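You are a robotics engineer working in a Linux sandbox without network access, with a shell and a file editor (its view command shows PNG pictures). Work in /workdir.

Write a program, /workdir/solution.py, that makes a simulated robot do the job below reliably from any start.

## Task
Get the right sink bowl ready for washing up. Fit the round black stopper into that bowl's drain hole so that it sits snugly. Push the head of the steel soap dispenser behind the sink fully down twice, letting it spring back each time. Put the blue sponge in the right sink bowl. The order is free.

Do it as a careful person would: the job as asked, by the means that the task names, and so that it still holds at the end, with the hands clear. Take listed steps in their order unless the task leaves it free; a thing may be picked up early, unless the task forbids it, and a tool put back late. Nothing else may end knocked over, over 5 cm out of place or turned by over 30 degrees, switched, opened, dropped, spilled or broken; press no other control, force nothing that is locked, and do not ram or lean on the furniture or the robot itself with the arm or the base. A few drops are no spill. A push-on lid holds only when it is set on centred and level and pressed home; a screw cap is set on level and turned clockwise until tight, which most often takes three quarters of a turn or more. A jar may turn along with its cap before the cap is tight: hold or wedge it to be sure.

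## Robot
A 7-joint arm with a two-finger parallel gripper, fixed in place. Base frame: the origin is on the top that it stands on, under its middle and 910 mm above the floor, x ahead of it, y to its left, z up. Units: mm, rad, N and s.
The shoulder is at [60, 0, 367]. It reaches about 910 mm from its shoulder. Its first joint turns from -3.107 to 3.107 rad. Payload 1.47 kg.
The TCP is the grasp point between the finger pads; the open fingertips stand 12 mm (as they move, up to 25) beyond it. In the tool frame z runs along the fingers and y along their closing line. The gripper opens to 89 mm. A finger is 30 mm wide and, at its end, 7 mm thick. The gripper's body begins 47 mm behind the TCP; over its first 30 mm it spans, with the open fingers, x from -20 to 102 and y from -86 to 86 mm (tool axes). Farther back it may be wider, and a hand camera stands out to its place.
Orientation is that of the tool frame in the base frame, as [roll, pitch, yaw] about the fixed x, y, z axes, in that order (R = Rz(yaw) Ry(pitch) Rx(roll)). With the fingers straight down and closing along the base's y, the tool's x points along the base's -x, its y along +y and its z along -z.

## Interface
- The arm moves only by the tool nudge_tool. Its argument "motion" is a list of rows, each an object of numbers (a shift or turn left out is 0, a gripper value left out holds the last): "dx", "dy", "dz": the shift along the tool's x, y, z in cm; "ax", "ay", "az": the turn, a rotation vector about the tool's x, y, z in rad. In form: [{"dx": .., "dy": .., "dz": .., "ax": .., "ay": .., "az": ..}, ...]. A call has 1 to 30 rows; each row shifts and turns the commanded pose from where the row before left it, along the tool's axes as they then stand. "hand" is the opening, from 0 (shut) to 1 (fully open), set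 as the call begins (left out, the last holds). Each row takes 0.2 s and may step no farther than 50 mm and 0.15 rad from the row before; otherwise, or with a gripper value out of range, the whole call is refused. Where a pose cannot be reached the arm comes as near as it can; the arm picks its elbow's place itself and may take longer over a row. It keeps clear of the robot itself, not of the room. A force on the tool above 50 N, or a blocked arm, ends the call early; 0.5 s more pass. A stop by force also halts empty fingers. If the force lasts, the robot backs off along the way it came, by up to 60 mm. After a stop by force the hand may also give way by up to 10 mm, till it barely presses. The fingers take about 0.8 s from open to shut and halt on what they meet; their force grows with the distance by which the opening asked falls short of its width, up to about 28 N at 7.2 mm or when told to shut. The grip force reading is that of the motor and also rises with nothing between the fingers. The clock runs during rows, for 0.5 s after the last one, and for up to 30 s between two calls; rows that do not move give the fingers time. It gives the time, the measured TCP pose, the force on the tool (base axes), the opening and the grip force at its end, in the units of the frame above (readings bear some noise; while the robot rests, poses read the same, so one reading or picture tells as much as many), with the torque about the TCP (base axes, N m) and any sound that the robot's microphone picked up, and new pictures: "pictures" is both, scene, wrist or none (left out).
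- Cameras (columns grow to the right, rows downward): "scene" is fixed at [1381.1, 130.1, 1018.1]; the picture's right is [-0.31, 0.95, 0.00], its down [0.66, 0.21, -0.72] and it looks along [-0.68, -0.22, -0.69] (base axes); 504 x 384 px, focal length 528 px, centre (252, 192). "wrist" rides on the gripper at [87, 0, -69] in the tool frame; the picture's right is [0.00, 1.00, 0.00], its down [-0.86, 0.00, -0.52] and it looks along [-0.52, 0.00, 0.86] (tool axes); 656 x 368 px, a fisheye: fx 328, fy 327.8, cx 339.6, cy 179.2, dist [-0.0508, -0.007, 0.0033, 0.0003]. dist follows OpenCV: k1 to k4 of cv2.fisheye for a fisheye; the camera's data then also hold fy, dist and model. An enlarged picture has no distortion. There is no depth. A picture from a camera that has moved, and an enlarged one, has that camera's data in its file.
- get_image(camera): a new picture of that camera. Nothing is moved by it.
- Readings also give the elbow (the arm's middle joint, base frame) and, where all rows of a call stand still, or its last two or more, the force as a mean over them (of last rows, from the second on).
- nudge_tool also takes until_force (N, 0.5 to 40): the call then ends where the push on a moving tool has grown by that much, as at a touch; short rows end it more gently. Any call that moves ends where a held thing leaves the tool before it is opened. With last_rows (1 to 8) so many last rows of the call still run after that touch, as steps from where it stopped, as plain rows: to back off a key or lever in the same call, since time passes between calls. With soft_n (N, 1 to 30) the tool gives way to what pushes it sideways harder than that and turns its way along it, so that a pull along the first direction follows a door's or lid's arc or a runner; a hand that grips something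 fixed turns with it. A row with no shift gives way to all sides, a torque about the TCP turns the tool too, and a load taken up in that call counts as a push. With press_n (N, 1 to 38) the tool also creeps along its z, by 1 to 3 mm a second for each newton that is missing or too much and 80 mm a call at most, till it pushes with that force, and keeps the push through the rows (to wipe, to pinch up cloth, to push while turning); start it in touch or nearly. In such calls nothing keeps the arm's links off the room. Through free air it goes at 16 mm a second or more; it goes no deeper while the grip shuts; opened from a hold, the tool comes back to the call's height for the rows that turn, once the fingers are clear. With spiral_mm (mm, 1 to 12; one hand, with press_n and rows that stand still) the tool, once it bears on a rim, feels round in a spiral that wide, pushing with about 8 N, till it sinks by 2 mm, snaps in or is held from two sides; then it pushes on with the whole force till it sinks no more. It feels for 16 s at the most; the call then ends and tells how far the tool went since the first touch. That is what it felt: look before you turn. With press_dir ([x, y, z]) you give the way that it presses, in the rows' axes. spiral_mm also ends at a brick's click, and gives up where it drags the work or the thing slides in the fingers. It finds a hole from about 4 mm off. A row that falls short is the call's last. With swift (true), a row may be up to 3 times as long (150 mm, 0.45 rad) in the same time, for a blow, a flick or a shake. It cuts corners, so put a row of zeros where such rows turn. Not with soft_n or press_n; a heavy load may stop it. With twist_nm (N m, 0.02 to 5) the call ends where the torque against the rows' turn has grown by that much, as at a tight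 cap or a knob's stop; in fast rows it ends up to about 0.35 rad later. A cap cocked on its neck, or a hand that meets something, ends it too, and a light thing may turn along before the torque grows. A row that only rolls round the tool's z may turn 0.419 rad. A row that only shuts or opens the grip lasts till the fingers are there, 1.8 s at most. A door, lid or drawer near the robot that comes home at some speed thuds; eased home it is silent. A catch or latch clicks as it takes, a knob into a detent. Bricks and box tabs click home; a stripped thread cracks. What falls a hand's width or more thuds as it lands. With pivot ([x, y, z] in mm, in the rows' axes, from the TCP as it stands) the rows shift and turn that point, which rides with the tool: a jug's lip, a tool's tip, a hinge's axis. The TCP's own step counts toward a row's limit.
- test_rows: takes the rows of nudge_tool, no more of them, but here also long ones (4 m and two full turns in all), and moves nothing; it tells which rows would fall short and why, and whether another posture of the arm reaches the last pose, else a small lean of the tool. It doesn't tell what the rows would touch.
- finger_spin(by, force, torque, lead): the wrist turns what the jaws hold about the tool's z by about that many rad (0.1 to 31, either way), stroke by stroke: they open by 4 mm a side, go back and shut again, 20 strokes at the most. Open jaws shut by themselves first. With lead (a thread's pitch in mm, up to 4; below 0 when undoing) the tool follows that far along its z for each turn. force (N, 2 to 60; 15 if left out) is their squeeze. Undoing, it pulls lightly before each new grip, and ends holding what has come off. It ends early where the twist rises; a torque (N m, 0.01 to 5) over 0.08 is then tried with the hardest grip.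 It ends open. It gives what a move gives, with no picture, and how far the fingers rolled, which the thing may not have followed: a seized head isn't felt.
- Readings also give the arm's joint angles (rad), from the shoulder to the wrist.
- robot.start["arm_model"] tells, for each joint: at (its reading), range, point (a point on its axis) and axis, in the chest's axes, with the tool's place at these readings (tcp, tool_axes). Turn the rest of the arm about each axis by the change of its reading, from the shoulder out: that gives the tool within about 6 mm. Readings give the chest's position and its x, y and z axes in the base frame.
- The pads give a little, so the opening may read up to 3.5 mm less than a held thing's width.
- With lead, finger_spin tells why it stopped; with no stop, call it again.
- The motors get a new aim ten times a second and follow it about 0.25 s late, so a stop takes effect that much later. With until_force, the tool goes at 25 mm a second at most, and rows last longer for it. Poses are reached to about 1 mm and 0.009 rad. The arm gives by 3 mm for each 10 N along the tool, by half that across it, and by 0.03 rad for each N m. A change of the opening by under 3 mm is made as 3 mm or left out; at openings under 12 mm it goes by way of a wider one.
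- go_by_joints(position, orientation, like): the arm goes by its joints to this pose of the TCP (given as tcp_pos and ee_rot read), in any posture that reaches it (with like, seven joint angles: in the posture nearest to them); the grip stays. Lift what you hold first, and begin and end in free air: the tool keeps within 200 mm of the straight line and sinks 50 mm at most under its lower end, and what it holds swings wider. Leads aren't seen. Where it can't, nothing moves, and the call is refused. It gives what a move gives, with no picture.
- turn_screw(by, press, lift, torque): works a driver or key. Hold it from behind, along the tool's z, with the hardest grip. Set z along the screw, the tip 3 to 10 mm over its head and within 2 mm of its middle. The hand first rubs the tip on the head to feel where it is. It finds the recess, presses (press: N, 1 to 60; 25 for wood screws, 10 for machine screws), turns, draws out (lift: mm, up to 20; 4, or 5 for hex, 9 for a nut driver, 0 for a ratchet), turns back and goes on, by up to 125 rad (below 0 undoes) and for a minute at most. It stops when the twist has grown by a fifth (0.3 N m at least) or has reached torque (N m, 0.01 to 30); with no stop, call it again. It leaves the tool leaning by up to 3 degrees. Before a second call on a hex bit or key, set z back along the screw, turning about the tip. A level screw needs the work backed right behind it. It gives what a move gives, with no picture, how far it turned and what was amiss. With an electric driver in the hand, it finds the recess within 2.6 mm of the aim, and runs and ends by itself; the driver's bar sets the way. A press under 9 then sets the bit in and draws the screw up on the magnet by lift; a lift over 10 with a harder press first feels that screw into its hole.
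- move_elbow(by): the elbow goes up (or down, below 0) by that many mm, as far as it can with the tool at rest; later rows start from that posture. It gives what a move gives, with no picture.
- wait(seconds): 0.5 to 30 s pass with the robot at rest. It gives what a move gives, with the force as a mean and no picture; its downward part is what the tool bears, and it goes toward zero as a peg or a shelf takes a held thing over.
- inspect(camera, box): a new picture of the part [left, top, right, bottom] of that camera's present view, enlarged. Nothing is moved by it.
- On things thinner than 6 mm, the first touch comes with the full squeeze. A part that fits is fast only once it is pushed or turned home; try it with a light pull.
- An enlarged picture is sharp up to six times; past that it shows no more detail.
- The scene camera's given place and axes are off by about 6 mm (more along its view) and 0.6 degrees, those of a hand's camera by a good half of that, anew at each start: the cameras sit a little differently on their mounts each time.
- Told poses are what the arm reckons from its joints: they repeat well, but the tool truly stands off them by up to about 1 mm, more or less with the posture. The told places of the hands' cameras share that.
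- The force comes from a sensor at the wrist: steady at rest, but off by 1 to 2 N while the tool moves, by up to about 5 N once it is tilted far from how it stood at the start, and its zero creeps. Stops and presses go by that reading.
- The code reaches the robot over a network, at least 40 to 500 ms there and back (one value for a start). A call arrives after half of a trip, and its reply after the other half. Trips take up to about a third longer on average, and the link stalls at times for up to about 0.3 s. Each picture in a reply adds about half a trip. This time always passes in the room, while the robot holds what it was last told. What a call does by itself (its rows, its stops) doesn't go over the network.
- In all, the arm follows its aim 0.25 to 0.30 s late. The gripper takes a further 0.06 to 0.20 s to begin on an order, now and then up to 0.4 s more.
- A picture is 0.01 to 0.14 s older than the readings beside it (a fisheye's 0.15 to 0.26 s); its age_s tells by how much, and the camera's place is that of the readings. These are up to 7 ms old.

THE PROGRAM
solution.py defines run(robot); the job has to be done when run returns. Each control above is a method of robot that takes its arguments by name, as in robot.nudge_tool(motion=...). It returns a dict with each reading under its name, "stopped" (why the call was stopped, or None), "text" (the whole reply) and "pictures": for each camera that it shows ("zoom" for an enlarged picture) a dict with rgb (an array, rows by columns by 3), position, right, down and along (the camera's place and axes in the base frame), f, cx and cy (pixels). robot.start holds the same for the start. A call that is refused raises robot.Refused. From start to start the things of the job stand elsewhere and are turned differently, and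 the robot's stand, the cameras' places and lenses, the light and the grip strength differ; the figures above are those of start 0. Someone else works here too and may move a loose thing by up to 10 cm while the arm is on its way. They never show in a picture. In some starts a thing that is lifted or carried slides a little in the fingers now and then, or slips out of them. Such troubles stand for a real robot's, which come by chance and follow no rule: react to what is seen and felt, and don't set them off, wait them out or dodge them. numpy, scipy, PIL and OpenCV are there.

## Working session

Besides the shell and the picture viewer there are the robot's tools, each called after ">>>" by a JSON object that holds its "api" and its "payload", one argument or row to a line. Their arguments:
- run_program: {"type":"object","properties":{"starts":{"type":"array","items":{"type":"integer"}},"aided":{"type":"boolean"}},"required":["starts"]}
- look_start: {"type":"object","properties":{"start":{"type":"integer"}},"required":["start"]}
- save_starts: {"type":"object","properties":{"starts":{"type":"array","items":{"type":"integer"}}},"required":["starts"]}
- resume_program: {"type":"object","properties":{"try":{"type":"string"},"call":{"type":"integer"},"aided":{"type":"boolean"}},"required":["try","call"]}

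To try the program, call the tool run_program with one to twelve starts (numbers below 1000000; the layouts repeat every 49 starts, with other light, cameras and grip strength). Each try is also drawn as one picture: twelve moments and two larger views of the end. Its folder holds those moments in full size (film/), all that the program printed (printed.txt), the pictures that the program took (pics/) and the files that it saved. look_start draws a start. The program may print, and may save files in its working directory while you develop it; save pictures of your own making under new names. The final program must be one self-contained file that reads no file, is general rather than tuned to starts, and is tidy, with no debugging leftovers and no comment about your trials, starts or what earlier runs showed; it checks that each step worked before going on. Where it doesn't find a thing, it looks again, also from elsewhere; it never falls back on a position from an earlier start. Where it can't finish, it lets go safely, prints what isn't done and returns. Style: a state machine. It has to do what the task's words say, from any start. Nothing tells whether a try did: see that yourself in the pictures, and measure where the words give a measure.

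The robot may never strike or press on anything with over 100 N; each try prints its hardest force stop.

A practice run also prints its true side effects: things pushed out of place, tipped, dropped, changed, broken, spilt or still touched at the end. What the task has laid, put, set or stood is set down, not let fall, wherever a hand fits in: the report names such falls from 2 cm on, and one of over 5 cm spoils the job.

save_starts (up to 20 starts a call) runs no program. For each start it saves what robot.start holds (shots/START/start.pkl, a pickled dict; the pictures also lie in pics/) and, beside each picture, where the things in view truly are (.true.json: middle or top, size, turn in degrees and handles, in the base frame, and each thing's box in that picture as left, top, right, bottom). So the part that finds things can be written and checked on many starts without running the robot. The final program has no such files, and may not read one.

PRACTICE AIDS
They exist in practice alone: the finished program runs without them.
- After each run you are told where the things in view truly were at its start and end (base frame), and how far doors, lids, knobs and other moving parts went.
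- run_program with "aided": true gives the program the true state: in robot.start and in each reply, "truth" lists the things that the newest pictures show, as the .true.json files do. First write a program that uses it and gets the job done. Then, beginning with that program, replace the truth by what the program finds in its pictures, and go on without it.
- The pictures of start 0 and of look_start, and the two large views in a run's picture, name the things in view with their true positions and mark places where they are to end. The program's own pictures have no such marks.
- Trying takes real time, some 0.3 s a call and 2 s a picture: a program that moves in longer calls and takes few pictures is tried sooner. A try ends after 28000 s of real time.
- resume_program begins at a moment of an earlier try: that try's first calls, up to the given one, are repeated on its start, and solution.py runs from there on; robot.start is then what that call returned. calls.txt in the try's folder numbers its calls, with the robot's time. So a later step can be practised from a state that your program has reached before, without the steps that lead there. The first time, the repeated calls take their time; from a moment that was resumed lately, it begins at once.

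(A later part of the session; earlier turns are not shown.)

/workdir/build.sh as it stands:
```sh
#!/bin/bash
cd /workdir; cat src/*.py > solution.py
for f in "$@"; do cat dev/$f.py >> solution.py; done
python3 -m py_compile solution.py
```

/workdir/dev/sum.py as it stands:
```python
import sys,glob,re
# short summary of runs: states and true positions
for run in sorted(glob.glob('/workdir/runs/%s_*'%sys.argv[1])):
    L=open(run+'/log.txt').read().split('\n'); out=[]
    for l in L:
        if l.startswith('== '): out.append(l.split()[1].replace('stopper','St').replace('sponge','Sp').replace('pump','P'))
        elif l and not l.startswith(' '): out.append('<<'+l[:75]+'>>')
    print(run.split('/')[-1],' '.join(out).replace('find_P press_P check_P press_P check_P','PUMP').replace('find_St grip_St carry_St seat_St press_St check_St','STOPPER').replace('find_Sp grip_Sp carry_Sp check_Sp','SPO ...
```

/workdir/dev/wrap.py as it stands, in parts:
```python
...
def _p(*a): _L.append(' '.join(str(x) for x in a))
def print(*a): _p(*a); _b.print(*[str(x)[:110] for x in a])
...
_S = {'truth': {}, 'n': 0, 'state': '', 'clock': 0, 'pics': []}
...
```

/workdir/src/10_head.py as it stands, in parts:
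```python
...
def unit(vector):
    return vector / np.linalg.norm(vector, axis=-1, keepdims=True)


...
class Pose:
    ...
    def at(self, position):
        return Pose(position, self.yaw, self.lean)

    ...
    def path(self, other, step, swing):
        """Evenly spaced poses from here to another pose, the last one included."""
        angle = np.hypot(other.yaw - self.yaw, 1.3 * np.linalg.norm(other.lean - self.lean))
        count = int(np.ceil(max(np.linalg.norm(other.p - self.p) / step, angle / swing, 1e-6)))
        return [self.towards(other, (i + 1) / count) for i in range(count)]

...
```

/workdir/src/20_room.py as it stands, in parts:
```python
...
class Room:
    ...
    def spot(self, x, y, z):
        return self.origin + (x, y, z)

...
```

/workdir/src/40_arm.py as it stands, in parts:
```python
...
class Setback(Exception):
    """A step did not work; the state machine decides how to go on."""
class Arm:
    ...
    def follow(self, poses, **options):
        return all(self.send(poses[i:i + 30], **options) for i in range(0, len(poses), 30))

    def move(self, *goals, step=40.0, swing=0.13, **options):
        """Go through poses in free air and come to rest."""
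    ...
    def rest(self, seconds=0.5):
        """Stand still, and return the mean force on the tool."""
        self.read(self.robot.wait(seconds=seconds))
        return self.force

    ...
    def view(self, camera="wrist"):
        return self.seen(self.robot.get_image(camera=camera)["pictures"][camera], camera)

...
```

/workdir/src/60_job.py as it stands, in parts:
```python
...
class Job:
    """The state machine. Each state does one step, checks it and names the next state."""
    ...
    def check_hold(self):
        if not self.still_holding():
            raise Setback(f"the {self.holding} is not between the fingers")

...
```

>>> {"api": "run_program", "payload": {
  "starts": [60,61,62,63,64,65,66,67,68,69,70,71],
  "aided": true
}}

```text
start 60: the program ran to its end; ended at 193 s after 118 calls; force stops 0; side effects: none; picture: runs/015_start60/film.png
truly, at the start (base frame, mm): sink stopper middle [599.0, 74.0, 9.0], turned 158.0 degrees; disposer mouth top [521.0, -202.0, -238.0], turned 180.0 degrees; soap pump middle [535.0, -421.0, 81.0], slid to -0.0 (shut 0.0, open 14.0); scrub sponge middle [631.0, -392.0, 10.0]; right sink bowl top [527.0, -176.0, -224.0], turned 180.0 degrees; lid middle [115.0, -535.0, 202.0], turned -168.0 degrees; disposer button middle [175.0, -380.0, 13.0], slid to -0.0 (shut 0.0, open 6.0); round trivet middle [226.0, -188.0, 3.0], turned 180.0 degrees; soap dish middle [392.0, -412.0, 10.0], turned 180.0 degrees; soap pump collar middle [519.0, -426.0, 49.0], turned to 0.0 degrees (shut 0.0, open 70.0); dirty mug middle [65.0, -200.0, 48.0], turned 35.0 degrees; washing-up liquid middle [115.0, -535.0, 104.0], turned -168.0 degrees; tap spout middle [723.0, -332.0, 315.0], turned to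 0.0 degrees (shut -50.0, open 50.0)
truly, at the end (base frame, mm): sink stopper middle [522.0, -203.0, -228.0], turned 158.0 degrees; disposer mouth top [521.0, -202.0, -238.0], turned 180.0 degrees; soap pump middle [535.0, -421.0, 81.0], slid to -0.0 (shut 0.0, open 14.0); scrub sponge middle [588.0, -114.0, -214.0]; right sink bowl top [527.0, -176.0, -224.0], turned 180.0 degrees; round trivet middle [226.0, -188.0, 3.0], turned 180.0 degrees; tap spout middle [723.0, -332.0, 315.0], turned to 0.0 degrees (shut -50.0, open 50.0); soap dish middle [392.0, -412.0, 10.0], turned 180.0 degrees; soap pump collar middle [519.0, -426.0, 49.0], turned to 0.0 degrees (shut 0.0, open 70.0); dirty mug middle [65.0, -200.0, 48.0], turned 35.0 degrees; disposer button middle [175.0, -380.0, 13.0], slid to -0.0 (shut 0.0, open 6.0)
truly, parts that move: soap pump slides from 0 (shut) to 14 (open) mm: -0 at the start, -0 to 14 on the way, -0 at the end; disposer button slides from 0 (shut) to 6 (open) mm: -0 at the start, -0 to -0 on the way, -0 at the end; soap pump collar turns from 0 (shut) to 70 (open) degrees: 0 at the start, 0 to 0 on the way, 0 at the end; tap spout turns from -50 (shut) to 50 (open) degrees: 0 at the start, 0 to 0 on the way, 0 at the end; tap lever turns from 0 (shut) to 30 (open) degrees: 0 at the start, 0 to 0 on the way, 0 at the end; tap heat knob turns from 0 (shut) to 60 (open) degrees: 0 at the start, 0 to 0 on the way, 0 at the end; disposer plate turns from 0 (shut) to 360 (open) degrees: 0 at the start, 0 to 0 on the way, 0 at the end; right sink cupboard door turns from 0 (shut) to 100 (open) degrees: 0 at the start, 0 to 0 on the way, 0 at the end
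Done: the stopper is seated, the pump pressed twice, the sponge in the bowl.

start 61: the program ran to its end; ended at 320 s after 192 calls; force stops 0; side effects: none; picture: runs/015_start61/film.png
truly, at the start (base frame, mm): sink stopper middle [304.0, 28.0, 9.0], turned -8.0 degrees; disposer mouth top [571.0, -202.0, -238.0], turned 180.0 degrees; soap pump middle [585.0, -421.0, 81.0], slid to -0.0 (shut 0.0, open 14.0); scrub sponge middle [681.0, -392.0, 10.0]; right sink bowl top [577.0, -176.0, -224.0], turned 180.0 degrees; round trivet middle [276.0, -188.0, 3.0], turned 180.0 degrees
truly, at the end (base frame, mm): sink stopper middle [572.0, -201.0, -228.0], turned -6.0 degrees; disposer mouth top [571.0, -202.0, -238.0], turned 180.0 degrees; soap pump middle [585.0, -421.0, 81.0], slid to -0.0 (shut 0.0, open 14.0); scrub sponge middle [639.0, -109.0, -214.0]; right sink bowl top [577.0, -176.0, -224.0], turned 180.0 degrees; round trivet middle [276.0, -188.0, 3.0], turned 180.0 degrees; tap spout middle [773.0, -332.0, 315.0], turned to 0.0 degrees (shut -50.0, open 50.0); soap dish middle [442.0, -412.0, 10.0], turned 180.0 degrees; soap pump collar middle [569.0, -426.0, 49.0], turned to 0.0 degrees (shut 0.0, open 70.0); dirty mug middle [115.0, -200.0, 48.0], turned 35.0 degrees; disposer button middle [225.0, -380.0, 13.0], slid to -0.0 (shut 0.0, open 6.0)
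truly, parts that move: soap pump slides from 0 (shut) to 14 (open) mm: -0 at the start, -0 to 14 on the way, -0 at the end; tap spout turns from -50 (shut) to 50 (open) degrees: 0 at the start, 0 to 0 on the way, 0 at the end; tap lever turns from 0 (shut) to 30 (open) degrees: 0 at the start, 0 to 0 on the way, 0 at the end; soap pump collar turns from 0 (shut) to 70 (open) degrees: 0 at the start, 0 to 0 on the way, 0 at the end; tap heat knob turns from 0 (shut) to 60 (open) degrees: 0 at the start, 0 to 0 on the way, 0 at the end; disposer button slides from 0 (shut) to 6 (open) mm: -0 at the start, -0 to -0 on the way, -0 at the end; disposer plate turns from 0 (shut) to 360 (open) degrees: 0 at the start, 0 to 0 on the way, 0 at the end; right sink cupboard door turns from 0 (shut) to 100 (open) degrees: 0 at the start, 0 to 0 on the way, 0 at the end
carry_stopper: a move was cut short (stopped in row 5: the held thing left the tool; the commanded pose is now
grip_stopper: the stopper is no longer where it was
grip_stopper: a move was cut short (stopped in row 4: the held thing left the tool; the commanded pose is now 
Done: the stopper is seated, the pump pressed twice, the sponge in the bowl.

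start 62: the program ran to its end; ended at 223 s after 117 calls; force stops 0; side effects: none; picture: runs/015_start62/film.png
truly, at the start (base frame, mm): sink stopper middle [422.0, 51.0, 9.0], turned 138.0 degrees; disposer mouth top [571.0, -202.0, -238.0], turned -180.0 degrees; soap pump middle [585.0, -420.0, 81.0], slid to -0.0 (shut 0.0, open 14.0); scrub sponge middle [681.0, -392.0, 10.0]; right sink bowl top [577.0, -175.0, -224.0], turned -180.0 degrees; lid middle [165.0, -535.0, 202.0], turned -168.0 degrees; washing-up liquid middle [165.0, -535.0, 104.0], turned -168.0 degrees; dirty mug middle [115.0, -200.0, 48.0], turned 35.0 degrees; disposer button middle [225.0, -380.0, 13.0], slid to -0.0 (shut 0.0, open 6.0); dirty mug middle [-10.0, -195.0, 48.0], turned 140.0 degrees; dish rack middle [-110.0, -420.0, 63.0], turned -180.0 degrees
truly, at the end (base frame, mm): sink stopper middle [571.0, -202.0, -228.0], turned 135.0 degrees; disposer mouth top [571.0, -202.0, -238.0], turned -180.0 degrees; soap pump middle [585.0, -420.0, 81.0], slid to -0.0 (shut 0.0, open 14.0); scrub sponge middle [636.0, -112.0, -214.0]; right sink bowl top [577.0, -175.0, -224.0], turned -180.0 degrees; round trivet middle [277.0, -188.0, 3.0], turned -180.0 degrees; tap spout middle [773.0, -332.0, 315.0], turned to 0.0 degrees (shut -50.0, open 50.0); soap dish middle [443.0, -412.0, 10.0], turned -180.0 degrees; soap pump collar middle [569.0, -426.0, 49.0], turned to 0.1 degrees (shut 0.0, open 70.0); dirty mug middle [115.0, -200.0, 48.0], turned 35.0 degrees; disposer button middle [225.0, -380.0, 13.0], slid to -0.0 (shut 0.0, open 6.0)
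truly, parts that move: soap pump slides from 0 (shut) to 14 (open) mm: -0 at the start, -0 to 14 on the way, -0 at the end; disposer button slides from 0 (shut) to 6 (open) mm: -0 at the start, -0 to -0 on the way, -0 at the end; tap spout turns from -50 (shut) to 50 (open) degrees: 0 at the start, 0 to 0 on the way, 0 at the end; tap lever turns from 0 (shut) to 30 (open) degrees: 0 at the start, 0 to 0 on the way, 0 at the end; soap pump collar turns from 0 (shut) to 70 (open) degrees: 0 at the start, 0 to 0.1 on the way, 0.1 at the end; tap heat knob turns from 0 (shut) to 60 (open) degrees: 0 at the start, 0 to 0 on the way, 0 at the end; disposer plate turns from 0 (shut) to 360 (open) degrees: 0 at the start, 0 to 0 on the way, 0 at the end; right sink cupboard door turns from 0 (shut) to 100 (open) degrees: 0 at the start, 0 to 0 on the way, 0 at the end
grip_stopper: the stopper is no longer where it was
Done: the stopper is seated, the pump pressed twice, the sponge in the bowl.

start 63: the program ran to its end; ended at 179 s after 116 calls; force stops 0; side effects: none; picture: runs/015_start63/film.png
truly, at the start (base frame, mm): sink stopper middle [388.0, 72.0, 9.0], turned -126.0 degrees; disposer mouth top [521.0, -202.0, -238.0], turned 180.0 degrees; soap pump middle [535.0, -421.0, 81.0], slid to -0.0 (shut 0.0, open 14.0); scrub sponge middle [631.0, -392.0, 10.0]; right sink bowl top [527.0, -176.0, -224.0], turned 180.0 degrees; tap spout middle [723.0, -332.0, 315.0], turned to 0.0 degrees (shut -50.0, open 50.0)
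truly, at the end (base frame, mm): sink stopper middle [521.0, -203.0, -229.0], turned -126.0 degrees; disposer mouth top [521.0, -202.0, -238.0], turned 180.0 degrees; soap pump middle [535.0, -421.0, 81.0], slid to -0.0 (shut 0.0, open 14.0); scrub sponge middle [587.0, -111.0, -214.0]; right sink bowl top [527.0, -176.0, -224.0], turned 180.0 degrees; round trivet middle [226.0, -188.0, 3.0], turned 180.0 degrees; tap spout middle [723.0, -332.0, 315.0], turned to 0.0 degrees (shut -50.0, open 50.0); soap dish middle [392.0, -412.0, 10.0], turned 180.0 degrees; soap pump collar middle [519.0, -426.0, 49.0], turned to 0.2 degrees (shut 0.0, open 70.0); dirty mug middle [65.0, -200.0, 48.0], turned 35.0 degrees; disposer button middle [175.0, -380.0, 13.0], slid to -0.0 (shut 0.0, open 6.0)
truly, parts that move: soap pump slides from 0 (shut) to 14 (open) mm: -0 at the start, -0 to 14 on the way, -0 at the end; tap spout turns from -50 (shut) to 50 (open) degrees: 0 at the start, 0 to 0 on the way, 0 at the end; tap lever turns from 0 (shut) to 30 (open) degrees: 0 at the start, 0 to 0 on the way, 0 at the end; soap pump collar turns from 0 (shut) to 70 (open) degrees: 0 at the start, 0 to 0.2 on the way, 0.2 at the end; tap heat knob turns from 0 (shut) to 60 (open) degrees: 0 at the start, 0 to 0 on the way, 0 at the end; disposer button slides from 0 (shut) to 6 (open) mm: -0 at the start, -0 to -0 on the way, -0 at the end; disposer plate turns from 0 (shut) to 360 (open) degrees: 0 at the start, 0 to 0 on the way, 0 at the end; right sink cupboard door turns from 0 (shut) to 100 (open) degrees: 0 at the start, 0 to 0 on the way, 0 at the end
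Done: the stopper is seated, the pump pressed twice, the sponge in the bowl.

start 64: the program ran to its end; ended at 208 s after 109 calls; force stops 0; side effects: none; picture: runs/015_start64/film.png
truly, at the start (base frame, mm): sink stopper middle [764.0, 77.0, 9.0], turned -158.0 degrees; disposer mouth top [621.0, -202.0, -238.0], turned 180.0 degrees; soap pump middle [635.0, -421.0, 81.0], slid to -0.0 (shut 0.0, open 14.0); scrub sponge middle [731.0, -392.0, 10.0]; right sink bowl top [627.0, -176.0, -224.0], turned 180.0 degrees; round trivet middle [326.0, -188.0, 3.0], turned 180.0 degrees; tap spout middle [823.0, -332.0, 315.0], turned to 0.0 degrees (shut -50.0, open 50.0); dirty mug middle [165.0, -200.0, 48.0], turned 35.0 degrees
truly, at the end (base frame, mm): sink stopper middle [622.0, -203.0, -228.0], turned -158.0 degrees; disposer mouth top [621.0, -202.0, -238.0], turned 180.0 degrees; soap pump middle [635.0, -421.0, 81.0], slid to -0.0 (shut 0.0, open 14.0); scrub sponge middle [604.0, -95.0, -214.0]; right sink bowl top [627.0, -176.0, -224.0], turned 180.0 degrees; round trivet middle [326.0, -188.0, 3.0], turned 180.0 degrees; tap spout middle [823.0, -332.0, 315.0], turned to 0.0 degrees (shut -50.0, open 50.0); soap dish middle [492.0, -412.0, 10.0], turned 180.0 degrees; soap pump collar middle [619.0, -426.0, 49.0], turned to 0.2 degrees (shut 0.0, open 70.0); dirty mug middle [165.0, -200.0, 48.0], turned 35.0 degrees; disposer button middle [275.0, -380.0, 13.0], slid to -0.0 (shut 0.0, open 6.0)
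truly, parts that move: soap pump slides from 0 (shut) to 14 (open) mm: -0 at the start, -0 to 14 on the way, -0 at the end; tap spout turns from -50 (shut) to 50 (open) degrees: 0 at the start, 0 to 0 on the way, 0 at the end; soap pump collar turns from 0 (shut) to 70 (open) degrees: 0 at the start, 0 to 0.3 on the way, 0.2 at the end; tap lever turns from 0 (shut) to 30 (open) degrees: 0 at the start, 0 to 0 on the way, 0 at the end; tap heat knob turns from 0 (shut) to 60 (open) degrees: 0 at the start, 0 to 0 on the way, 0 at the end; disposer button slides from 0 (shut) to 6 (open) mm: -0 at the start, -0 to -0 on the way, -0 at the end; disposer plate turns from 0 (shut) to 360 (open) degrees: 0 at the start, 0 to 0 on the way, 0 at the end; right sink cupboard door turns from 0 (shut) to 100 (open) degrees: 0 at the start, 0 to 0 on the way, 0 at the end
Done: the stopper is seated, the pump pressed twice, the sponge in the bowl.

start 65: the program ran to its end; ended at 194 s after 133 calls; force stops 0; side effects: none; picture: runs/015_start65/film.png
truly, at the start (base frame, mm): sink stopper middle [454.0, 73.0, 9.0], turned 63.0 degrees; disposer mouth top [571.0, -202.0, -238.0], turned 180.0 degrees; soap pump middle [585.0, -421.0, 81.0], slid to -0.0 (shut 0.0, open 14.0); scrub sponge middle [681.0, -392.0, 10.0]; right sink bowl top [577.0, -176.0, -224.0], turned 180.0 degrees; round trivet middle [276.0, -188.0, 3.0], turned 180.0 degrees; dirty mug middle [115.0, -200.0, 48.0], turned 35.0 degrees
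truly, at the end (base frame, mm): sink stopper middle [572.0, -201.0, -228.0], turned 62.0 degrees; disposer mouth top [571.0, -202.0, -238.0], turned 180.0 degrees; soap pump middle [585.0, -421.0, 81.0], slid to -0.0 (shut 0.0, open 14.0); scrub sponge middle [639.0, -109.0, -214.0]; right sink bowl top [577.0, -176.0, -224.0], turned 180.0 degrees; round trivet middle [276.0, -188.0, 3.0], turned 180.0 degrees; tap spout middle [773.0, -332.0, 315.0], turned to 0.0 degrees (shut -50.0, open 50.0); soap dish middle [442.0, -412.0, 10.0], turned 180.0 degrees; soap pump collar middle [569.0, -426.0, 49.0], turned to 0.0 degrees (shut 0.0, open 70.0); dirty mug middle [115.0, -200.0, 48.0], turned 35.0 degrees; disposer button middle [225.0, -380.0, 13.0], slid to -0.0 (shut 0.0, open 6.0)
truly, parts that move: soap pump slides from 0 (shut) to 14 (open) mm: -0 at the start, -0 to 14 on the way, -0 at the end; tap spout turns from -50 (shut) to 50 (open) degrees: 0 at the start, 0 to 0 on the way, 0 at the end; tap lever turns from 0 (shut) to 30 (open) degrees: 0 at the start, 0 to 0 on the way, 0 at the end; soap pump collar turns from 0 (shut) to 70 (open) degrees: 0 at the start, 0 to 0 on the way, 0 at the end; tap heat knob turns from 0 (shut) to 60 (open) degrees: 0 at the start, 0 to 0 on the way, 0 at the end; disposer button slides from 0 (shut) to 6 (open) mm: -0 at the start, -0 to -0 on the way, -0 at the end; disposer plate turns from 0 (shut) to 360 (open) degrees: 0 at the start, 0 to 0 on the way, 0 at the end; dishwasher program dial turns from 0 (shut) to 240 (open) degrees: 0 at the start, 0 to 0 on the way, 0 at the end
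grip_stopper: the stopper is no longer where it was
grip_stopper: a move was cut short (stopped in row 4: the held thing left the tool; the commanded pose is now 
Done: the stopper is seated, the pump pressed twice, the sponge in the bowl.

start 66: the program ran to its end; ended at 163 s after 104 calls; force stops 0; side effects: none; picture: runs/015_start66/film.png
truly, at the start (base frame, mm): sink stopper middle [660.0, 60.0, 9.0], turned -73.0 degrees; disposer mouth top [571.0, -202.0, -238.0], turned -180.0 degrees; soap pump middle [585.0, -420.0, 81.0], slid to -0.0 (shut 0.0, open 14.0); scrub sponge middle [681.0, -392.0, 10.0]; right sink bowl top [577.0, -175.0, -224.0], turned -180.0 degrees; tap spout middle [773.0, -332.0, 315.0], turned to 0.0 degrees (shut -50.0, open 50.0); round trivet middle [277.0, -188.0, 3.0], turned -180.0 degrees
truly, at the end (base frame, mm): sink stopper middle [573.0, -203.0, -228.0], turned -73.0 degrees; disposer mouth top [571.0, -202.0, -238.0], turned -180.0 degrees; soap pump middle [585.0, -420.0, 81.0], slid to -0.0 (shut 0.0, open 14.0); scrub sponge middle [637.0, -112.0, -214.0]; right sink bowl top [577.0, -175.0, -224.0], turned -180.0 degrees; round trivet middle [277.0, -188.0, 3.0], turned -180.0 degrees; tap spout middle [773.0, -332.0, 315.0], turned to 0.0 degrees (shut -50.0, open 50.0); soap dish middle [443.0, -412.0, 10.0], turned -180.0 degrees; soap pump collar middle [569.0, -426.0, 49.0], turned to 0.0 degrees (shut 0.0, open 70.0); dirty mug middle [115.0, -200.0, 48.0], turned 35.0 degrees; disposer button middle [225.0, -380.0, 13.0], slid to -0.0 (shut 0.0, open 6.0)
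truly, parts that move: soap pump slides from 0 (shut) to 14 (open) mm: -0 at the start, -0 to 14 on the way, -0 at the end; tap spout turns from -50 (shut) to 50 (open) degrees: 0 at the start, 0 to 0 on the way, 0 at the end; soap pump collar turns from 0 (shut) to 70 (open) degrees: 0 at the start, 0 to 0 on the way, 0 at the end; tap heat knob turns from 0 (shut) to 60 (open) degrees: 0 at the start, 0 to 0 on the way, 0 at the end; disposer button slides from 0 (shut) to 6 (open) mm: -0 at the start, -0 to -0 on the way, -0 at the end; disposer plate turns from 0 (shut) to 360 (open) degrees: 0 at the start, 0 to 0 on the way, 0 at the end; right sink cupboard door turns from 0 (shut) to 100 (open) degrees: 0 at the start, 0 to 0 on the way, 0 at the end; tap lever turns from 0 (shut) to 30 (open) degrees: 0 at the start, 0 to 0 on the way, 0 at the end
Done: the stopper is seated, the pump pressed twice, the sponge in the bowl.

start 67: the program ran to its end; ended at 199 s after 106 calls; force stops 0; side effects: none; picture: runs/015_start67/film.png
truly, at the start (base frame, mm): sink stopper middle [485.0, 63.0, 9.0], turned -162.0 degrees; disposer mouth top [621.0, -202.0, -238.0], turned 180.0 degrees; soap pump middle [635.0, -421.0, 81.0], slid to -0.0 (shut 0.0, open 14.0); scrub sponge middle [731.0, -392.0, 10.0]; right sink bowl top [627.0, -176.0, -224.0], turned 180.0 degrees; round trivet middle [326.0, -188.0, 3.0], turned 180.0 degrees
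truly, at the end (base frame, mm): sink stopper middle [622.0, -201.0, -228.0], turned -161.0 degrees; disposer mouth top [621.0, -202.0, -238.0], turned 180.0 degrees; soap pump middle [635.0, -421.0, 81.0], slid to -0.0 (shut 0.0, open 14.0); scrub sponge middle [685.0, -112.0, -214.0]; right sink bowl top [627.0, -176.0, -224.0], turned 180.0 degrees; round trivet middle [326.0, -188.0, 3.0], turned 180.0 degrees; tap spout middle [823.0, -332.0, 315.0], turned to 0.0 degrees (shut -50.0, open 50.0); soap dish middle [492.0, -412.0, 10.0], turned 180.0 degrees; soap pump collar middle [619.0, -426.0, 49.0], turned to 0.0 degrees (shut 0.0, open 70.0); dirty mug middle [165.0, -200.0, 48.0], turned 35.0 degrees; disposer button middle [275.0, -380.0, 13.0], slid to -0.0 (shut 0.0, open 6.0)
truly, parts that move: soap pump slides from 0 (shut) to 14 (open) mm: -0 at the start, -0 to 14 on the way, -0 at the end; tap spout turns from -50 (shut) to 50 (open) degrees: 0 at the start, 0 to 0 on the way, 0 at the end; tap lever turns from 0 (shut) to 30 (open) degrees: 0 at the start, 0 to 0 on the way, 0 at the end; soap pump collar turns from 0 (shut) to 70 (open) degrees: 0 at the start, 0 to 0.1 on the way, 0 at the end; tap heat knob turns from 0 (shut) to 60 (open) degrees: 0 at the start, 0 to 0 on the way, 0 at the end; disposer button slides from 0 (shut) to 6 (open) mm: -0 at the start, -0 to -0 on the way, -0 at the end; disposer plate turns from 0 (shut) to 360 (open) degrees: 0 at the start, 0 to 0 on the way, 0 at the end; dishwasher program dial turns from 0 (shut) to 240 (open) degrees: 0 at the start, 0 to 0 on the way, 0 at the end
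Done: the stopper is seated, the pump pressed twice, the sponge in the bowl.

start 68: the program ran to its end; ended at 235 s after 143 calls; force stops 0; side effects: none; picture: runs/015_start68/film.png
truly, at the start (base frame, mm): sink stopper middle [644.0, 69.0, 9.0], turned 2.0 degrees; disposer mouth top [571.0, -202.0, -238.0], turned 180.0 degrees; soap pump middle [585.0, -421.0, 81.0], slid to -0.0 (shut 0.0, open 14.0); scrub sponge middle [681.0, -392.0, 10.0]; right sink bowl top [577.0, -176.0, -224.0], turned 180.0 degrees
truly, at the end (base frame, mm): sink stopper middle [571.0, -202.0, -228.0], turned 0.0 degrees; disposer mouth top [571.0, -202.0, -238.0], turned 180.0 degrees; soap pump middle [585.0, -421.0, 81.0], slid to -0.0 (shut 0.0, open 14.0); scrub sponge middle [638.0, -107.0, -214.0]; right sink bowl top [577.0, -176.0, -224.0], turned 180.0 degrees; round trivet middle [276.0, -188.0, 3.0], turned 180.0 degrees; tap spout middle [773.0, -332.0, 315.0], turned to 0.0 degrees (shut -50.0, open 50.0); soap dish middle [442.0, -412.0, 10.0], turned 180.0 degrees; soap pump collar middle [569.0, -426.0, 49.0], turned to 0.0 degrees (shut 0.0, open 70.0); dirty mug middle [115.0, -200.0, 48.0], turned 35.0 degrees; disposer button middle [225.0, -380.0, 13.0], slid to -0.0 (shut 0.0, open 6.0)
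truly, parts that move: soap pump slides from 0 (shut) to 14 (open) mm: -0 at the start, -0 to 14 on the way, -0 at the end; tap spout turns from -50 (shut) to 50 (open) degrees: 0 at the start, 0 to 0 on the way, 0 at the end; tap lever turns from 0 (shut) to 30 (open) degrees: 0 at the start, 0 to 0 on the way, 0 at the end; soap pump collar turns from 0 (shut) to 70 (open) degrees: 0 at the start, 0 to 0 on the way, 0 at the end; tap heat knob turns from 0 (shut) to 60 (open) degrees: 0 at the start, 0 to 0 on the way, 0 at the end; disposer button slides from 0 (shut) to 6 (open) mm: -0 at the start, -0 to -0 on the way, -0 at the end; disposer plate turns from 0 (shut) to 360 (open) degrees: 0 at the start, 0 to 0 on the way, 0 at the end; right sink cupboard door turns from 0 (shut) to 100 (open) degrees: 0 at the start, 0 to 0 on the way, 0 at the end
grip_stopper: a move was cut short (stopped in row 4: the held thing left the tool; the commanded pose is now 
grip_stopper: the stopper is no longer where it was
Done: the stopper is seated, the pump pressed twice, the sponge in the bowl.

start 69: the program ran to its end; ended at 216 s after 131 calls; force stops 0; side effects: none; picture: runs/015_start69/film.png
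truly, at the start (base frame, mm): sink stopper middle [792.0, 61.0, 9.0], turned -37.0 degrees; disposer mouth top [571.0, -202.0, -238.0], turned 180.0 degrees; soap pump middle [585.0, -421.0, 81.0], slid to -0.0 (shut 0.0, open 14.0); scrub sponge middle [681.0, -392.0, 10.0]; right sink bowl top [577.0, -176.0, -224.0], turned 180.0 degrees; round trivet middle [276.0, -188.0, 3.0], turned 180.0 degrees; tap spout middle [773.0, -332.0, 315.0], turned to 0.0 degrees (shut -50.0, open 50.0)
truly, at the end (base frame, mm): sink stopper middle [572.0, -203.0, -228.0], turned -37.0 degrees; disposer mouth top [571.0, -202.0, -238.0], turned 180.0 degrees; soap pump middle [585.0, -421.0, 81.0], slid to -0.0 (shut 0.0, open 14.0); scrub sponge middle [636.0, -114.0, -214.0]; right sink bowl top [577.0, -176.0, -224.0], turned 180.0 degrees; round trivet middle [276.0, -188.0, 3.0], turned 180.0 degrees; tap spout middle [773.0, -332.0, 315.0], turned to 0.0 degrees (shut -50.0, open 50.0); soap dish middle [442.0, -412.0, 10.0], turned 180.0 degrees; soap pump collar middle [569.0, -426.0, 49.0], turned to 0.0 degrees (shut 0.0, open 70.0); dirty mug middle [115.0, -200.0, 48.0], turned 35.0 degrees; disposer button middle [225.0, -380.0, 13.0], slid to -0.0 (shut 0.0, open 6.0)
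truly, parts that move: soap pump slides from 0 (shut) to 14 (open) mm: -0 at the start, -0 to 14 on the way, -0 at the end; tap spout turns from -50 (shut) to 50 (open) degrees: 0 at the start, 0 to 0 on the way, 0 at the end; soap pump collar turns from 0 (shut) to 70 (open) degrees: 0 at the start, 0 to 0.1 on the way, 0 at the end; tap lever turns from 0 (shut) to 30 (open) degrees: 0 at the start, 0 to 0 on the way, 0 at the end; tap heat knob turns from 0 (shut) to 60 (open) degrees: 0 at the start, 0 to 0 on the way, 0 at the end; disposer button slides from 0 (shut) to 6 (open) mm: -0 at the start, -0 to -0 on the way, -0 at the end; disposer plate turns from 0 (shut) to 360 (open) degrees: 0 at the start, 0 to 0 on the way, 0 at the end; right sink cupboard door turns from 0 (shut) to 100 (open) degrees: 0 at the start, 0 to 0 on the way, 0 at the end
Done: the stopper is seated, the pump pressed twice, the sponge in the bowl.

start 70: the program ran to its end; ended at 203 s after 117 calls; force stops 0; side effects: none; picture: runs/015_start70/film.png
truly, at the start (base frame, mm): sink stopper middle [567.0, 85.0, 9.0], turned -172.0 degrees; disposer mouth top [521.0, -202.0, -238.0], turned 180.0 degrees; soap pump middle [535.0, -421.0, 81.0], slid to -0.0 (shut 0.0, open 14.0); scrub sponge middle [631.0, -392.0, 10.0]; right sink bowl top [527.0, -176.0, -224.0], turned 180.0 degrees; tap spout middle [723.0, -332.0, 315.0], turned to 0.0 degrees (shut -50.0, open 50.0); round trivet middle [226.0, -188.0, 3.0], turned 180.0 degrees; soap pump collar middle [519.0, -426.0, 49.0], turned to 0.0 degrees (shut 0.0, open 70.0)
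truly, at the end (base frame, mm): sink stopper middle [522.0, -203.0, -228.0], turned -173.0 degrees; disposer mouth top [521.0, -202.0, -238.0], turned 180.0 degrees; soap pump middle [535.0, -421.0, 81.0], slid to -0.0 (shut 0.0, open 14.0); scrub sponge middle [586.0, -113.0, -214.0]; right sink bowl top [527.0, -176.0, -224.0], turned 180.0 degrees; round trivet middle [226.0, -188.0, 3.0], turned 180.0 degrees; tap spout middle [723.0, -332.0, 315.0], turned to 0.0 degrees (shut -50.0, open 50.0); soap dish middle [392.0, -412.0, 10.0], turned 180.0 degrees; soap pump collar middle [519.0, -426.0, 49.0], turned to 0.1 degrees (shut 0.0, open 70.0); dirty mug middle [65.0, -200.0, 48.0], turned 35.0 degrees; disposer button middle [175.0, -380.0, 13.0], slid to -0.0 (shut 0.0, open 6.0)
truly, parts that move: soap pump slides from 0 (shut) to 14 (open) mm: -0 at the start, -0 to 14 on the way, -0 at the end; tap spout turns from -50 (shut) to 50 (open) degrees: 0 at the start, 0 to 0 on the way, 0 at the end; soap pump collar turns from 0 (shut) to 70 (open) degrees: 0 at the start, 0 to 0.1 on the way, 0.1 at the end; tap lever turns from 0 (shut) to 30 (open) degrees: 0 at the start, 0 to 0 on the way, 0 at the end; tap heat knob turns from 0 (shut) to 60 (open) degrees: 0 at the start, 0 to 0 on the way, 0 at the end; disposer button slides from 0 (shut) to 6 (open) mm: -0 at the start, -0 to -0 on the way, -0 at the end; disposer plate turns from 0 (shut) to 360 (open) degrees: 0 at the start, 0 to 0 on the way, 0 at the end; right sink cupboard door turns from 0 (shut) to 100 (open) degrees: 0 at the start, 0 to 0 on the way, 0 at the end
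grip_stopper: the stopper is no longer where it was
Done: the stopper is seated, the pump pressed twice, the sponge in the bowl.

start 71: the program ran to its end; ended at 220 s after 120 calls; force stops 0; side effects: none; picture: runs/015_start71/film.png
truly, at the start (base frame, mm): sink stopper middle [780.0, 46.0, 9.0], turned 96.0 degrees; disposer mouth top [571.0, -202.0, -238.0], turned 180.0 degrees; soap pump middle [585.0, -421.0, 81.0], slid to -0.0 (shut 0.0, open 14.0); scrub sponge middle [681.0, -392.0, 10.0]; right sink bowl top [577.0, -176.0, -224.0], turned 180.0 degrees; tap spout middle [773.0, -332.0, 315.0], turned to 0.0 degrees (shut -50.0, open 50.0); round trivet middle [276.0, -188.0, 3.0], turned 180.0 degrees
truly, at the end (base frame, mm): sink stopper middle [573.0, -201.0, -228.0], turned 94.0 degrees; disposer mouth top [571.0, -202.0, -238.0], turned 180.0 degrees; soap pump middle [585.0, -421.0, 81.0], slid to -0.0 (shut 0.0, open 14.0); scrub sponge middle [636.0, -114.0, -214.0]; right sink bowl top [577.0, -176.0, -224.0], turned 180.0 degrees; round trivet middle [276.0, -188.0, 3.0], turned 180.0 degrees; tap spout middle [773.0, -332.0, 315.0], turned to 0.0 degrees (shut -50.0, open 50.0); soap dish middle [442.0, -412.0, 10.0], turned 180.0 degrees; soap pump collar middle [569.0, -426.0, 49.0], turned to 0.0 degrees (shut 0.0, open 70.0); dirty mug middle [115.0, -200.0, 48.0], turned 35.0 degrees; disposer button middle [225.0, -380.0, 13.0], slid to -0.0 (shut 0.0, open 6.0)
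truly, parts that move: soap pump slides from 0 (shut) to 14 (open) mm: -0 at the start, -0 to 14 on the way, -0 at the end; tap spout turns from -50 (shut) to 50 (open) degrees: 0 at the start, 0 to 0 on the way, 0 at the end; tap lever turns from 0 (shut) to 30 (open) degrees: 0 at the start, 0 to 0 on the way, 0 at the end; soap pump collar turns from 0 (shut) to 70 (open) degrees: 0 at the start, 0 to 0 on the way, 0 at the end; tap heat knob turns from 0 (shut) to 60 (open) degrees: 0 at the start, 0 to 0 on the way, 0 at the end; disposer button slides from 0 (shut) to 6 (open) mm: -0 at the start, -0 to -0 on the way, -0 at the end; disposer plate turns from 0 (shut) to 360 (open) degrees: 0 at the start, 0 to 0 on the way, 0 at the end; right sink cupboard door turns from 0 (shut) to 100 (open) degrees: 0 at the start, 0 to 0 on the way, 0 at the end
Done: the stopper is seated, the pump pressed twice, the sponge in the bowl.
```

```bash
cd /workdir; python3 dev/sum.py 015 | sed 's/a move was cut short (stopped in row//g' | cut -c1-420; for s in 61 62 65 68 70; do echo "--- $s"; grep -E "TRUE stopper|^grip_st|^carry_st|LEANT|SOUND" runs/015_start$s/log.txt | cut -c1-60 | sed 's/ *TRUE stopper//' | tr '\n' ';' | cut -c1-1100; echo; done
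```

```text
015_start60 find_drain STOPPER centre_St press_St check_St PUMP SPONGE check_St withdraw DONE
015_start61 find_drain find_St grip_St carry_St <<carry_stopper:  5: the held thing left >> recover find_St grip_St <<grip_stopper: the stopper is no longer where it was>> recover find_St grip_St drag_St find_St grip_St <<grip_stopper:  4: the held thing left t>> recover STOPPER centre_St press_St check_St centre_St press_St check_St PUMP SPONGE check_St withdraw DONE
015_start62 find_drain find_St grip_St <<grip_stopper: the stopper is no longer where it was>> recover STOPPER PUMP SPONGE check_St withdraw DONE
015_start63 find_drain STOPPER PUMP SPONGE check_St centre_St press_St check_St withdraw DONE
015_start64 find_drain STOPPER PUMP SPONGE check_St withdraw DONE
015_start65 find_drain find_St grip_St <<grip_stopper: the stopper is no longer where it was>> recover find_St grip_St <<grip_stopper:  4: the held thing left t>> recover STOPPER PUMP SPONGE check_St withdraw DONE
015_start66 find_drain STOPPER PUMP SPONGE check_St withdraw DONE
015_start67 find_drain STOPPER PUMP SPONGE check_St withdraw DONE
015_start68 find_drain find_St grip_St <<grip_stopper:  4: the held thing left t>> recover find_St grip_St <<grip_stopper: the stopper is no longer where it was>> recover STOPPER centre_St press_St check_St PUMP SPONGE check_St withdraw DONE
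015_start69 find_drain find_St grip_St drag_St STOPPER centre_St press_St check_St PUMP SPONGE check_St withdraw DONE
015_start70 find_drain find_St grip_St <<grip_stopper: the stopper is no longer where it was>> recover STOPPER PUMP SPONGE check_St withdraw DONE
015_start71 find_drain find_St grip_St drag_St STOPPER PUMP SPONGE check_St withdraw DONE
--- 61
 [304.0,28.0,9.0] -8.0 0; [304.0,28.0,8.0] -8.0 0; [306.0,28.0,9.0] -8.0 0; [305.0,28.0,29.0] -8.0 0; [331.0,14.0,9.0] -8.0 0;carry_stopper: a move was cut short (stopped in row 5: the h; [252.0,63.0,9.0] -7.0 0;grip_stopper: the stopper is no longer where it was; [252.0,62.0,9.0] -7.0 0; [336.0,64.0,9.0] -5.0 0; [336.0,64.0,8.0] -5.0 0; [337.0,64.0,9.0] -5.0 0;grip_stopper: a move was cut short (stopped in row 4: the he; [338.0,64.0,8.0] -5.0 0; [339.0,64.0,9.0] -4.0 0; [338.0,64.0,29.0] -4.0 0; [574.0,-201.0,-206.0] -4.0 0; [573.0,-200.0,-210.0] -4.0 0; [572.0,-201.0,-210.0] -4.0 0; [572.0,-201.0,-228.0] -4.0 0; [573.0,-201.0,-228.0] -4.0 0; [573.0,-200.0,-229.0] -4.0 0; [573.0,-200.0,-228.0] -4.0 0; [573.0,-200.0,-229.0] -4.0 0; [574.0,-201.0,-228.0] -5.0 0; [571.0,-201.0,-226.0] -5.0 0; [572.0,-202.0,-226.0] -5.0 0; [573.0,-202.0,-228.0] -5.0 0; [573.0,-200.0,-229.0] -5.0 0; [573.0,-200.0,-228.0] -5.0 0; [573.0,-200.0,-229.0] -5.0 0; [574.0,-201.0,-228.0] -6.0 0; [572.0,-201.0,-226.0] -6.0 1; [573.0,-201.0,-229.0] -6.0 0; [572.0,-202.0,-229.0] -6.0 0; [572.0,-201.0,-228.0] -6.0 0

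--- 62
 [422.0,51.0,9.0] 138.0 0; [369.0,46.0,9.0] 135.0 0; [354.0,42.0,9.0] 135.0 0;grip_stopper: the stopper is no longer where it was; [354.0,42.0,9.0] 136.0 0; [353.0,42.0,28.0] 136.0 0; [571.0,-202.0,-207.0] 136.0 0; [571.0,-202.0,-210.0] 136.0 1; [572.0,-202.0,-228.0] 136.0 0; [571.0,-202.0,-229.0] 135.0 0; [571.0,-202.0,-228.0] 135.0 0;

--- 65
 [454.0,73.0,9.0] 63.0 0; [400.0,59.0,9.0] 61.0 0;grip_stopper: the stopper is no longer where it was; [400.0,59.0,8.0] 61.0 0; [401.0,60.0,9.0] 61.0 0; [400.0,61.0,9.0] 61.0 0;grip_stopper: a move was cut short (stopped in row 4: the he; [401.0,61.0,8.0] 61.0 0; [401.0,62.0,9.0] 62.0 0; [401.0,62.0,28.0] 62.0 0; [572.0,-201.0,-206.0] 62.0 0; [572.0,-201.0,-210.0] 62.0 0; [573.0,-202.0,-228.0] 62.0 0; [573.0,-201.0,-229.0] 62.0 0; [572.0,-201.0,-228.0] 62.0 0;

--- 68
 [644.0,69.0,9.0] 2.0 0; [644.0,69.0,8.0] 2.0 0; [644.0,69.0,9.0] 2.0 0; [644.0,69.0,9.0] 1.0 0;grip_stopper: a move was cut short (stopped in row 4: the he; [674.0,62.0,9.0] 1.0 0;grip_stopper: the stopper is no longer where it was; [674.0,63.0,8.0] 1.0 0; [673.0,63.0,9.0] 1.0 0; [673.0,62.0,29.0] 1.0 0; [571.0,-200.0,-210.0] 1.0 0; [571.0,-201.0,-213.0] 1.0 0; [572.0,-201.0,-228.0] 1.0 0; [573.0,-201.0,-228.0] 1.0 0; [572.0,-199.0,-228.0] 1.0 0; [571.0,-199.0,-229.0] 1.0 0; [571.0,-199.0,-228.0] 0.0 0; [571.0,-202.0,-226.0] 0.0 0; [572.0,-202.0,-229.0] 0.0 0; [571.0,-202.0,-228.0] 0.0 0;

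--- 70
 [567.0,85.0,9.0] -172.0 0; [512.0,65.0,9.0] -172.0 0; [507.0,63.0,9.0] -172.0 0;grip_stopper: the stopper is no longer where it was; [507.0,63.0,8.0] -172.0 0; [507.0,63.0,9.0] -172.0 0; [507.0,63.0,28.0] -172.0 0; [522.0,-202.0,-205.0] -172.0 0; [522.0,-203.0,-209.0] -172.0 0; [521.0,-203.0,-210.0] -172.0 1; [521.0,-203.0,-228.0] -172.0 0; [522.0,-203.0,-228.0] -172.0 0; [521.0,-203.0,-229.0] -173.0 0; [522.0,-203.0,-228.0] -173.0 0;
```

```bash
cd /workdir; for s in 65 68 61; do echo "--- $s"; grep -B9 -A3 "^grip_stopper: a move" runs/015_start$s/log.txt | cut -c1-170; done; echo; grep -h -A8 "== grip_stopper" runs/015_start6[0346]/log.txt | grep "hand=0.00" | cut -c1-120
```

```text
--- 65
     measure_stopper #36 Fit([400.   60.2  15.6] [0. 0. 1.] [-0.87  0.48  0.  ] [0.94 0.97])
== grip_stopper t=42 #36
     measure_rim #39 Fit([399.   61.4  16.9] [-0.01  0.01  1.  ] [1.   0.   0.01] [0.59 0.88])
       #41 [400.4, 60.2, 29.0] F [0.0, 0.1, 0.1] gap 8.3 0.0 until_force=3.50 stopped in row 14: the force on the tool chang
     TRUE stopper [400.0,59.0,8.0] 61.0 0
       #42 [400.3, 60.2, 29.0] F [-0.3, 0.2, -0.3] gap 2.9 25.0 hand=0.00 
     TRUE stopper [401.0,60.0,9.0] 61.0 0
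       #43 [399.9, 60.3, 49.2] F [-0.3, 0.3, -0.4] gap 0.0 22.7 stopped in row 4: the held thing left the tool
     TRUE stopper [400.0,61.0,9.0] 61.0 0
grip_stopper: a move was cut short (stopped in row 4: the held thing left the tool; the commanded pose is now the measured one)
== recover t=53 #43
       #45 [400.0, 60.2, 49.0] F [-0.2, 0.1, -0.3] gap 10.1 0.0 hand=0.10 
== find_stopper t=58 #46
--- 68
     measure_stopper #26 Fit([643.2  71.3  15.9] [0. 0. 1.] [-0.03  1.    0.01] [0.94 1.00])
== grip_stopper t=43 #26
     measure_rim #29 Fit([644.1  68.8  16.6] [-0.   -0.01  1.  ] [ 1. -0.  0.] [0.61 0.85])
       #31 [644.1, 71.4, 29.0] F [-0.4, -0.1, 0.8] gap 9.2 0.1 until_force=3.50 stopped in row 15: the force on the tool chang
     TRUE stopper [644.0,69.0,8.0] 2.0 0
       #32 [644.0, 71.4, 28.9] F [-0.2, 0.2, -0.1] gap 2.7 25.0 hand=0.00 
     TRUE stopper [644.0,69.0,9.0] 2.0 0
       #33 [644.2, 71.6, 49.9] F [0.1, 0.0, -0.1] gap 0.0 21.4 stopped in row 4: the held thing left the tool
     TRUE stopper [644.0,69.0,9.0] 1.0 0
grip_stopper: a move was cut short (stopped in row 4: the held thing left the tool; the commanded pose is now the measured one)
== recover t=55 #33
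       #35 [644.2, 71.5, 49.8] F [0.0, 0.0, -0.2] gap 10.1 0.0 hand=0.10 
== find_stopper t=60 #36
--- 61
     fin_direction #69 2.74
     measure_stopper #69 Fit([338.6  64.   16. ] [0. 0. 1.] [0.09 1.   0.  ] [1.00 1.00])
== grip_stopper t=102 #69
     measure_rim #72 Fit([338.4  62.   16.9] [-0.   -0.01  1.  ] [ 1. -0.  0.] [0.61 0.83])
       #74 [338.9, 64.3, 30.1] F [-0.1, 0.0, 0.2] gap 8.4 0.1 until_force=3.50 stopped in row 14: the force on the tool chang
     TRUE stopper [336.0,64.0,8.0] -5.0 0
       #75 [338.9, 64.3, 30.0] F [0.1, 0.0, 0.0] gap 2.8 22.1 hand=0.00 
     TRUE stopper [337.0,64.0,9.0] -5.0 0
       #76 [338.8, 64.3, 50.1] F [0.0, -0.2, -0.3] gap 0.0 18.5 stopped in row 4: the held thing left the tool
grip_stopper: a move was cut short (stopped in row 4: the held thing left the tool; the commanded pose is now the measured one)
== recover t=115 #76
       #78 [338.9, 64.3, 50.0] F [0.0, -0.2, -0.2] gap 10.1 0.1 hand=0.10 
== find_stopper t=120 #79

       #31 [599.7, 74.3, 29.0] F [-0.3, 0.0, 2.5] gap 2.8 24.8 hand=0.00 
       #32 [387.5, 71.0, 28.9] F [-0.2, -0.2, -0.1] gap 2.9 24.4 hand=0.00 
       #34 [763.0, 76.2, 29.2] F [-0.4, -0.2, 0.6] gap 2.8 19.2 hand=0.00 
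       #32 [660.1, 58.8, 29.2] F [-0.1, 0.3, -0.4] gap 2.7 24.9 hand=0.00 
```

```bash
cd /workdir; for f in runs/01[0-5]*/log.txt; do grep -H -B3 -A0 "^[a-z_]*: .*held thing left" $f | grep -v "^--" | sed 's/runs.//; s/.log.txt.//' | grep -E "TRUE|#" | cut -c1-130 | tail -4; done 2>/dev/null | head -40; sed -n 1,12p dev/an.py | head -5; python3 - <<'E'
import json
for t in json.load(open('/workdir/shots/7/pics/000_scene.true.json'))['things']:
    if t['name'] in('sink stopper','scrub sponge','disposer mouth'): print(t)
E
```

```text
013_start7     TRUE stopper [700.0,18.0,9.0] -155.0 0
013_start7     plan_sponge_rest #127 [Pose([ 716.7 -103.2 -195.9] yaw -0.60 lean [-0.17 -0.25]) [ 733. -129. -204.]]
013_start7       #128 [731.5, -229.9, 58.2] F [0.2, 0.5, -0.1] gap 47.6 0.1 stopped in row 8: the held thing left the tool
013_start7     TRUE  sponge [761.0,-120.0,-213.0] [[716,-163,-212],[820,-140,-218],[806,-77,-215],[702,-100,-212]]
015_start61     TRUE stopper [331.0,14.0,9.0] -8.0 0
015_start61       #75 [338.9, 64.3, 30.0] F [0.1, 0.0, 0.0] gap 2.8 22.1 hand=0.00 
015_start61     TRUE stopper [337.0,64.0,9.0] -5.0 0
015_start61       #76 [338.8, 64.3, 50.1] F [0.0, -0.2, -0.3] gap 0.0 18.5 stopped in row 4: the held thing left the tool
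015_start65     TRUE stopper [401.0,60.0,9.0] 61.0 0
015_start65       #43 [399.9, 60.3, 49.2] F [-0.3, 0.3, -0.4] gap 0.0 22.7 stopped in row 4: the held thing left the tool
015_start65     TRUE stopper [400.0,61.0,9.0] 61.0 0
015_start68     TRUE stopper [644.0,69.0,9.0] 2.0 0
015_start68       #33 [644.2, 71.6, 49.9] F [0.1, 0.0, -0.1] gap 0.0 21.4 stopped in row 4: the held thing left the tool
015_start68     TRUE stopper [644.0,69.0,9.0] 1.0 0
import sys; sys.path.insert(0,'/workdir/dev')
from base import *
def L(f): return pickle.load(open(f,'rb'))['pic']
def rect(pic,c,z,half,res,gamma=1.0,grid=10):
    n=int(2*half/res); g=(np.arange(n)-(n-1)/2)*res
{'name': 'sink stopper', 'centre': [858.0, 77.0, 9.0], 'size': [89.0, 89.0, 17.0], 'yaw': -158.0, 'tilt': 0, 'foot_top_z': [0.0, 17.0], 'box': [259, 292, 294, 327]}
{'name': 'disposer mouth', 'top': [671.0, -202.0, -238.0], 'size': [86.0, 86.0], 'yaw': 180.0}
{'name': 'scrub sponge', 'centre': [781.0, -392.0, 10.0], 'corners': [[749.0, -445.0, 13.0], [813.0, -445.0, 13.0], [813.0, -339.0, 13.0], [749.0, -339.0, 18.0]], 'top_z': 20.0, 'box': [135, 194, 177, 226]}
```

```bash
cd /workdir; cat > dev/drop1.py <<'E'

# ---- experiment: let the stopper fall at random points of its way, again and again
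_rng = np.random.default_rng(int(abs(hash(str(_S))) % 1000))
_orig_carry = Job.carry_stopper
Job.PARTS = {"stopper": ("find_stopper", 14)}
def _carry(self):
    arm, room = self.arm, self.room
    _S['drops'] = _S.get('drops', 0) + 1
    if _S['drops'] > 7: return _orig_carry(self)
    rng = np.random.default_rng(int(arm.pose.p[0] * 10) + _S['drops'])
    if arm.aim.p[2] < 0:
        arm.move(arm.aim.at(room.spot(0, 30, -150)), arm.aim.at(room.spot(0, 30, 50)), step=25.)
    a = room.spot(rng.uniform(-200, 130), 265, 49); b = np.clip(a, room.spot(-50, -30, 0), room.spot(50, 90, 49))
    y = rng.uniform(150, 225); drop = a + (b - a) * (265 - y) / 175
    arm.move(arm.aim.at(a), step=25.)
    arm.move(arm.aim.at(drop - 15 * unit(b - a)), step=22.)
    self.check_hold()
    arm.follow(arm.aim.path(arm.aim.at(b), 22, 0.1), hand=0.1)
    arm.rest(2.0); v = arm.view()
    _p('DROP at', drop - room.origin, '->', _S['truth'].get('sink stopper'))
    raise Setback('dropped')
Job.carry_stopper = _carry
E
./build.sh wrap drop1
```

```text
(no output)
```

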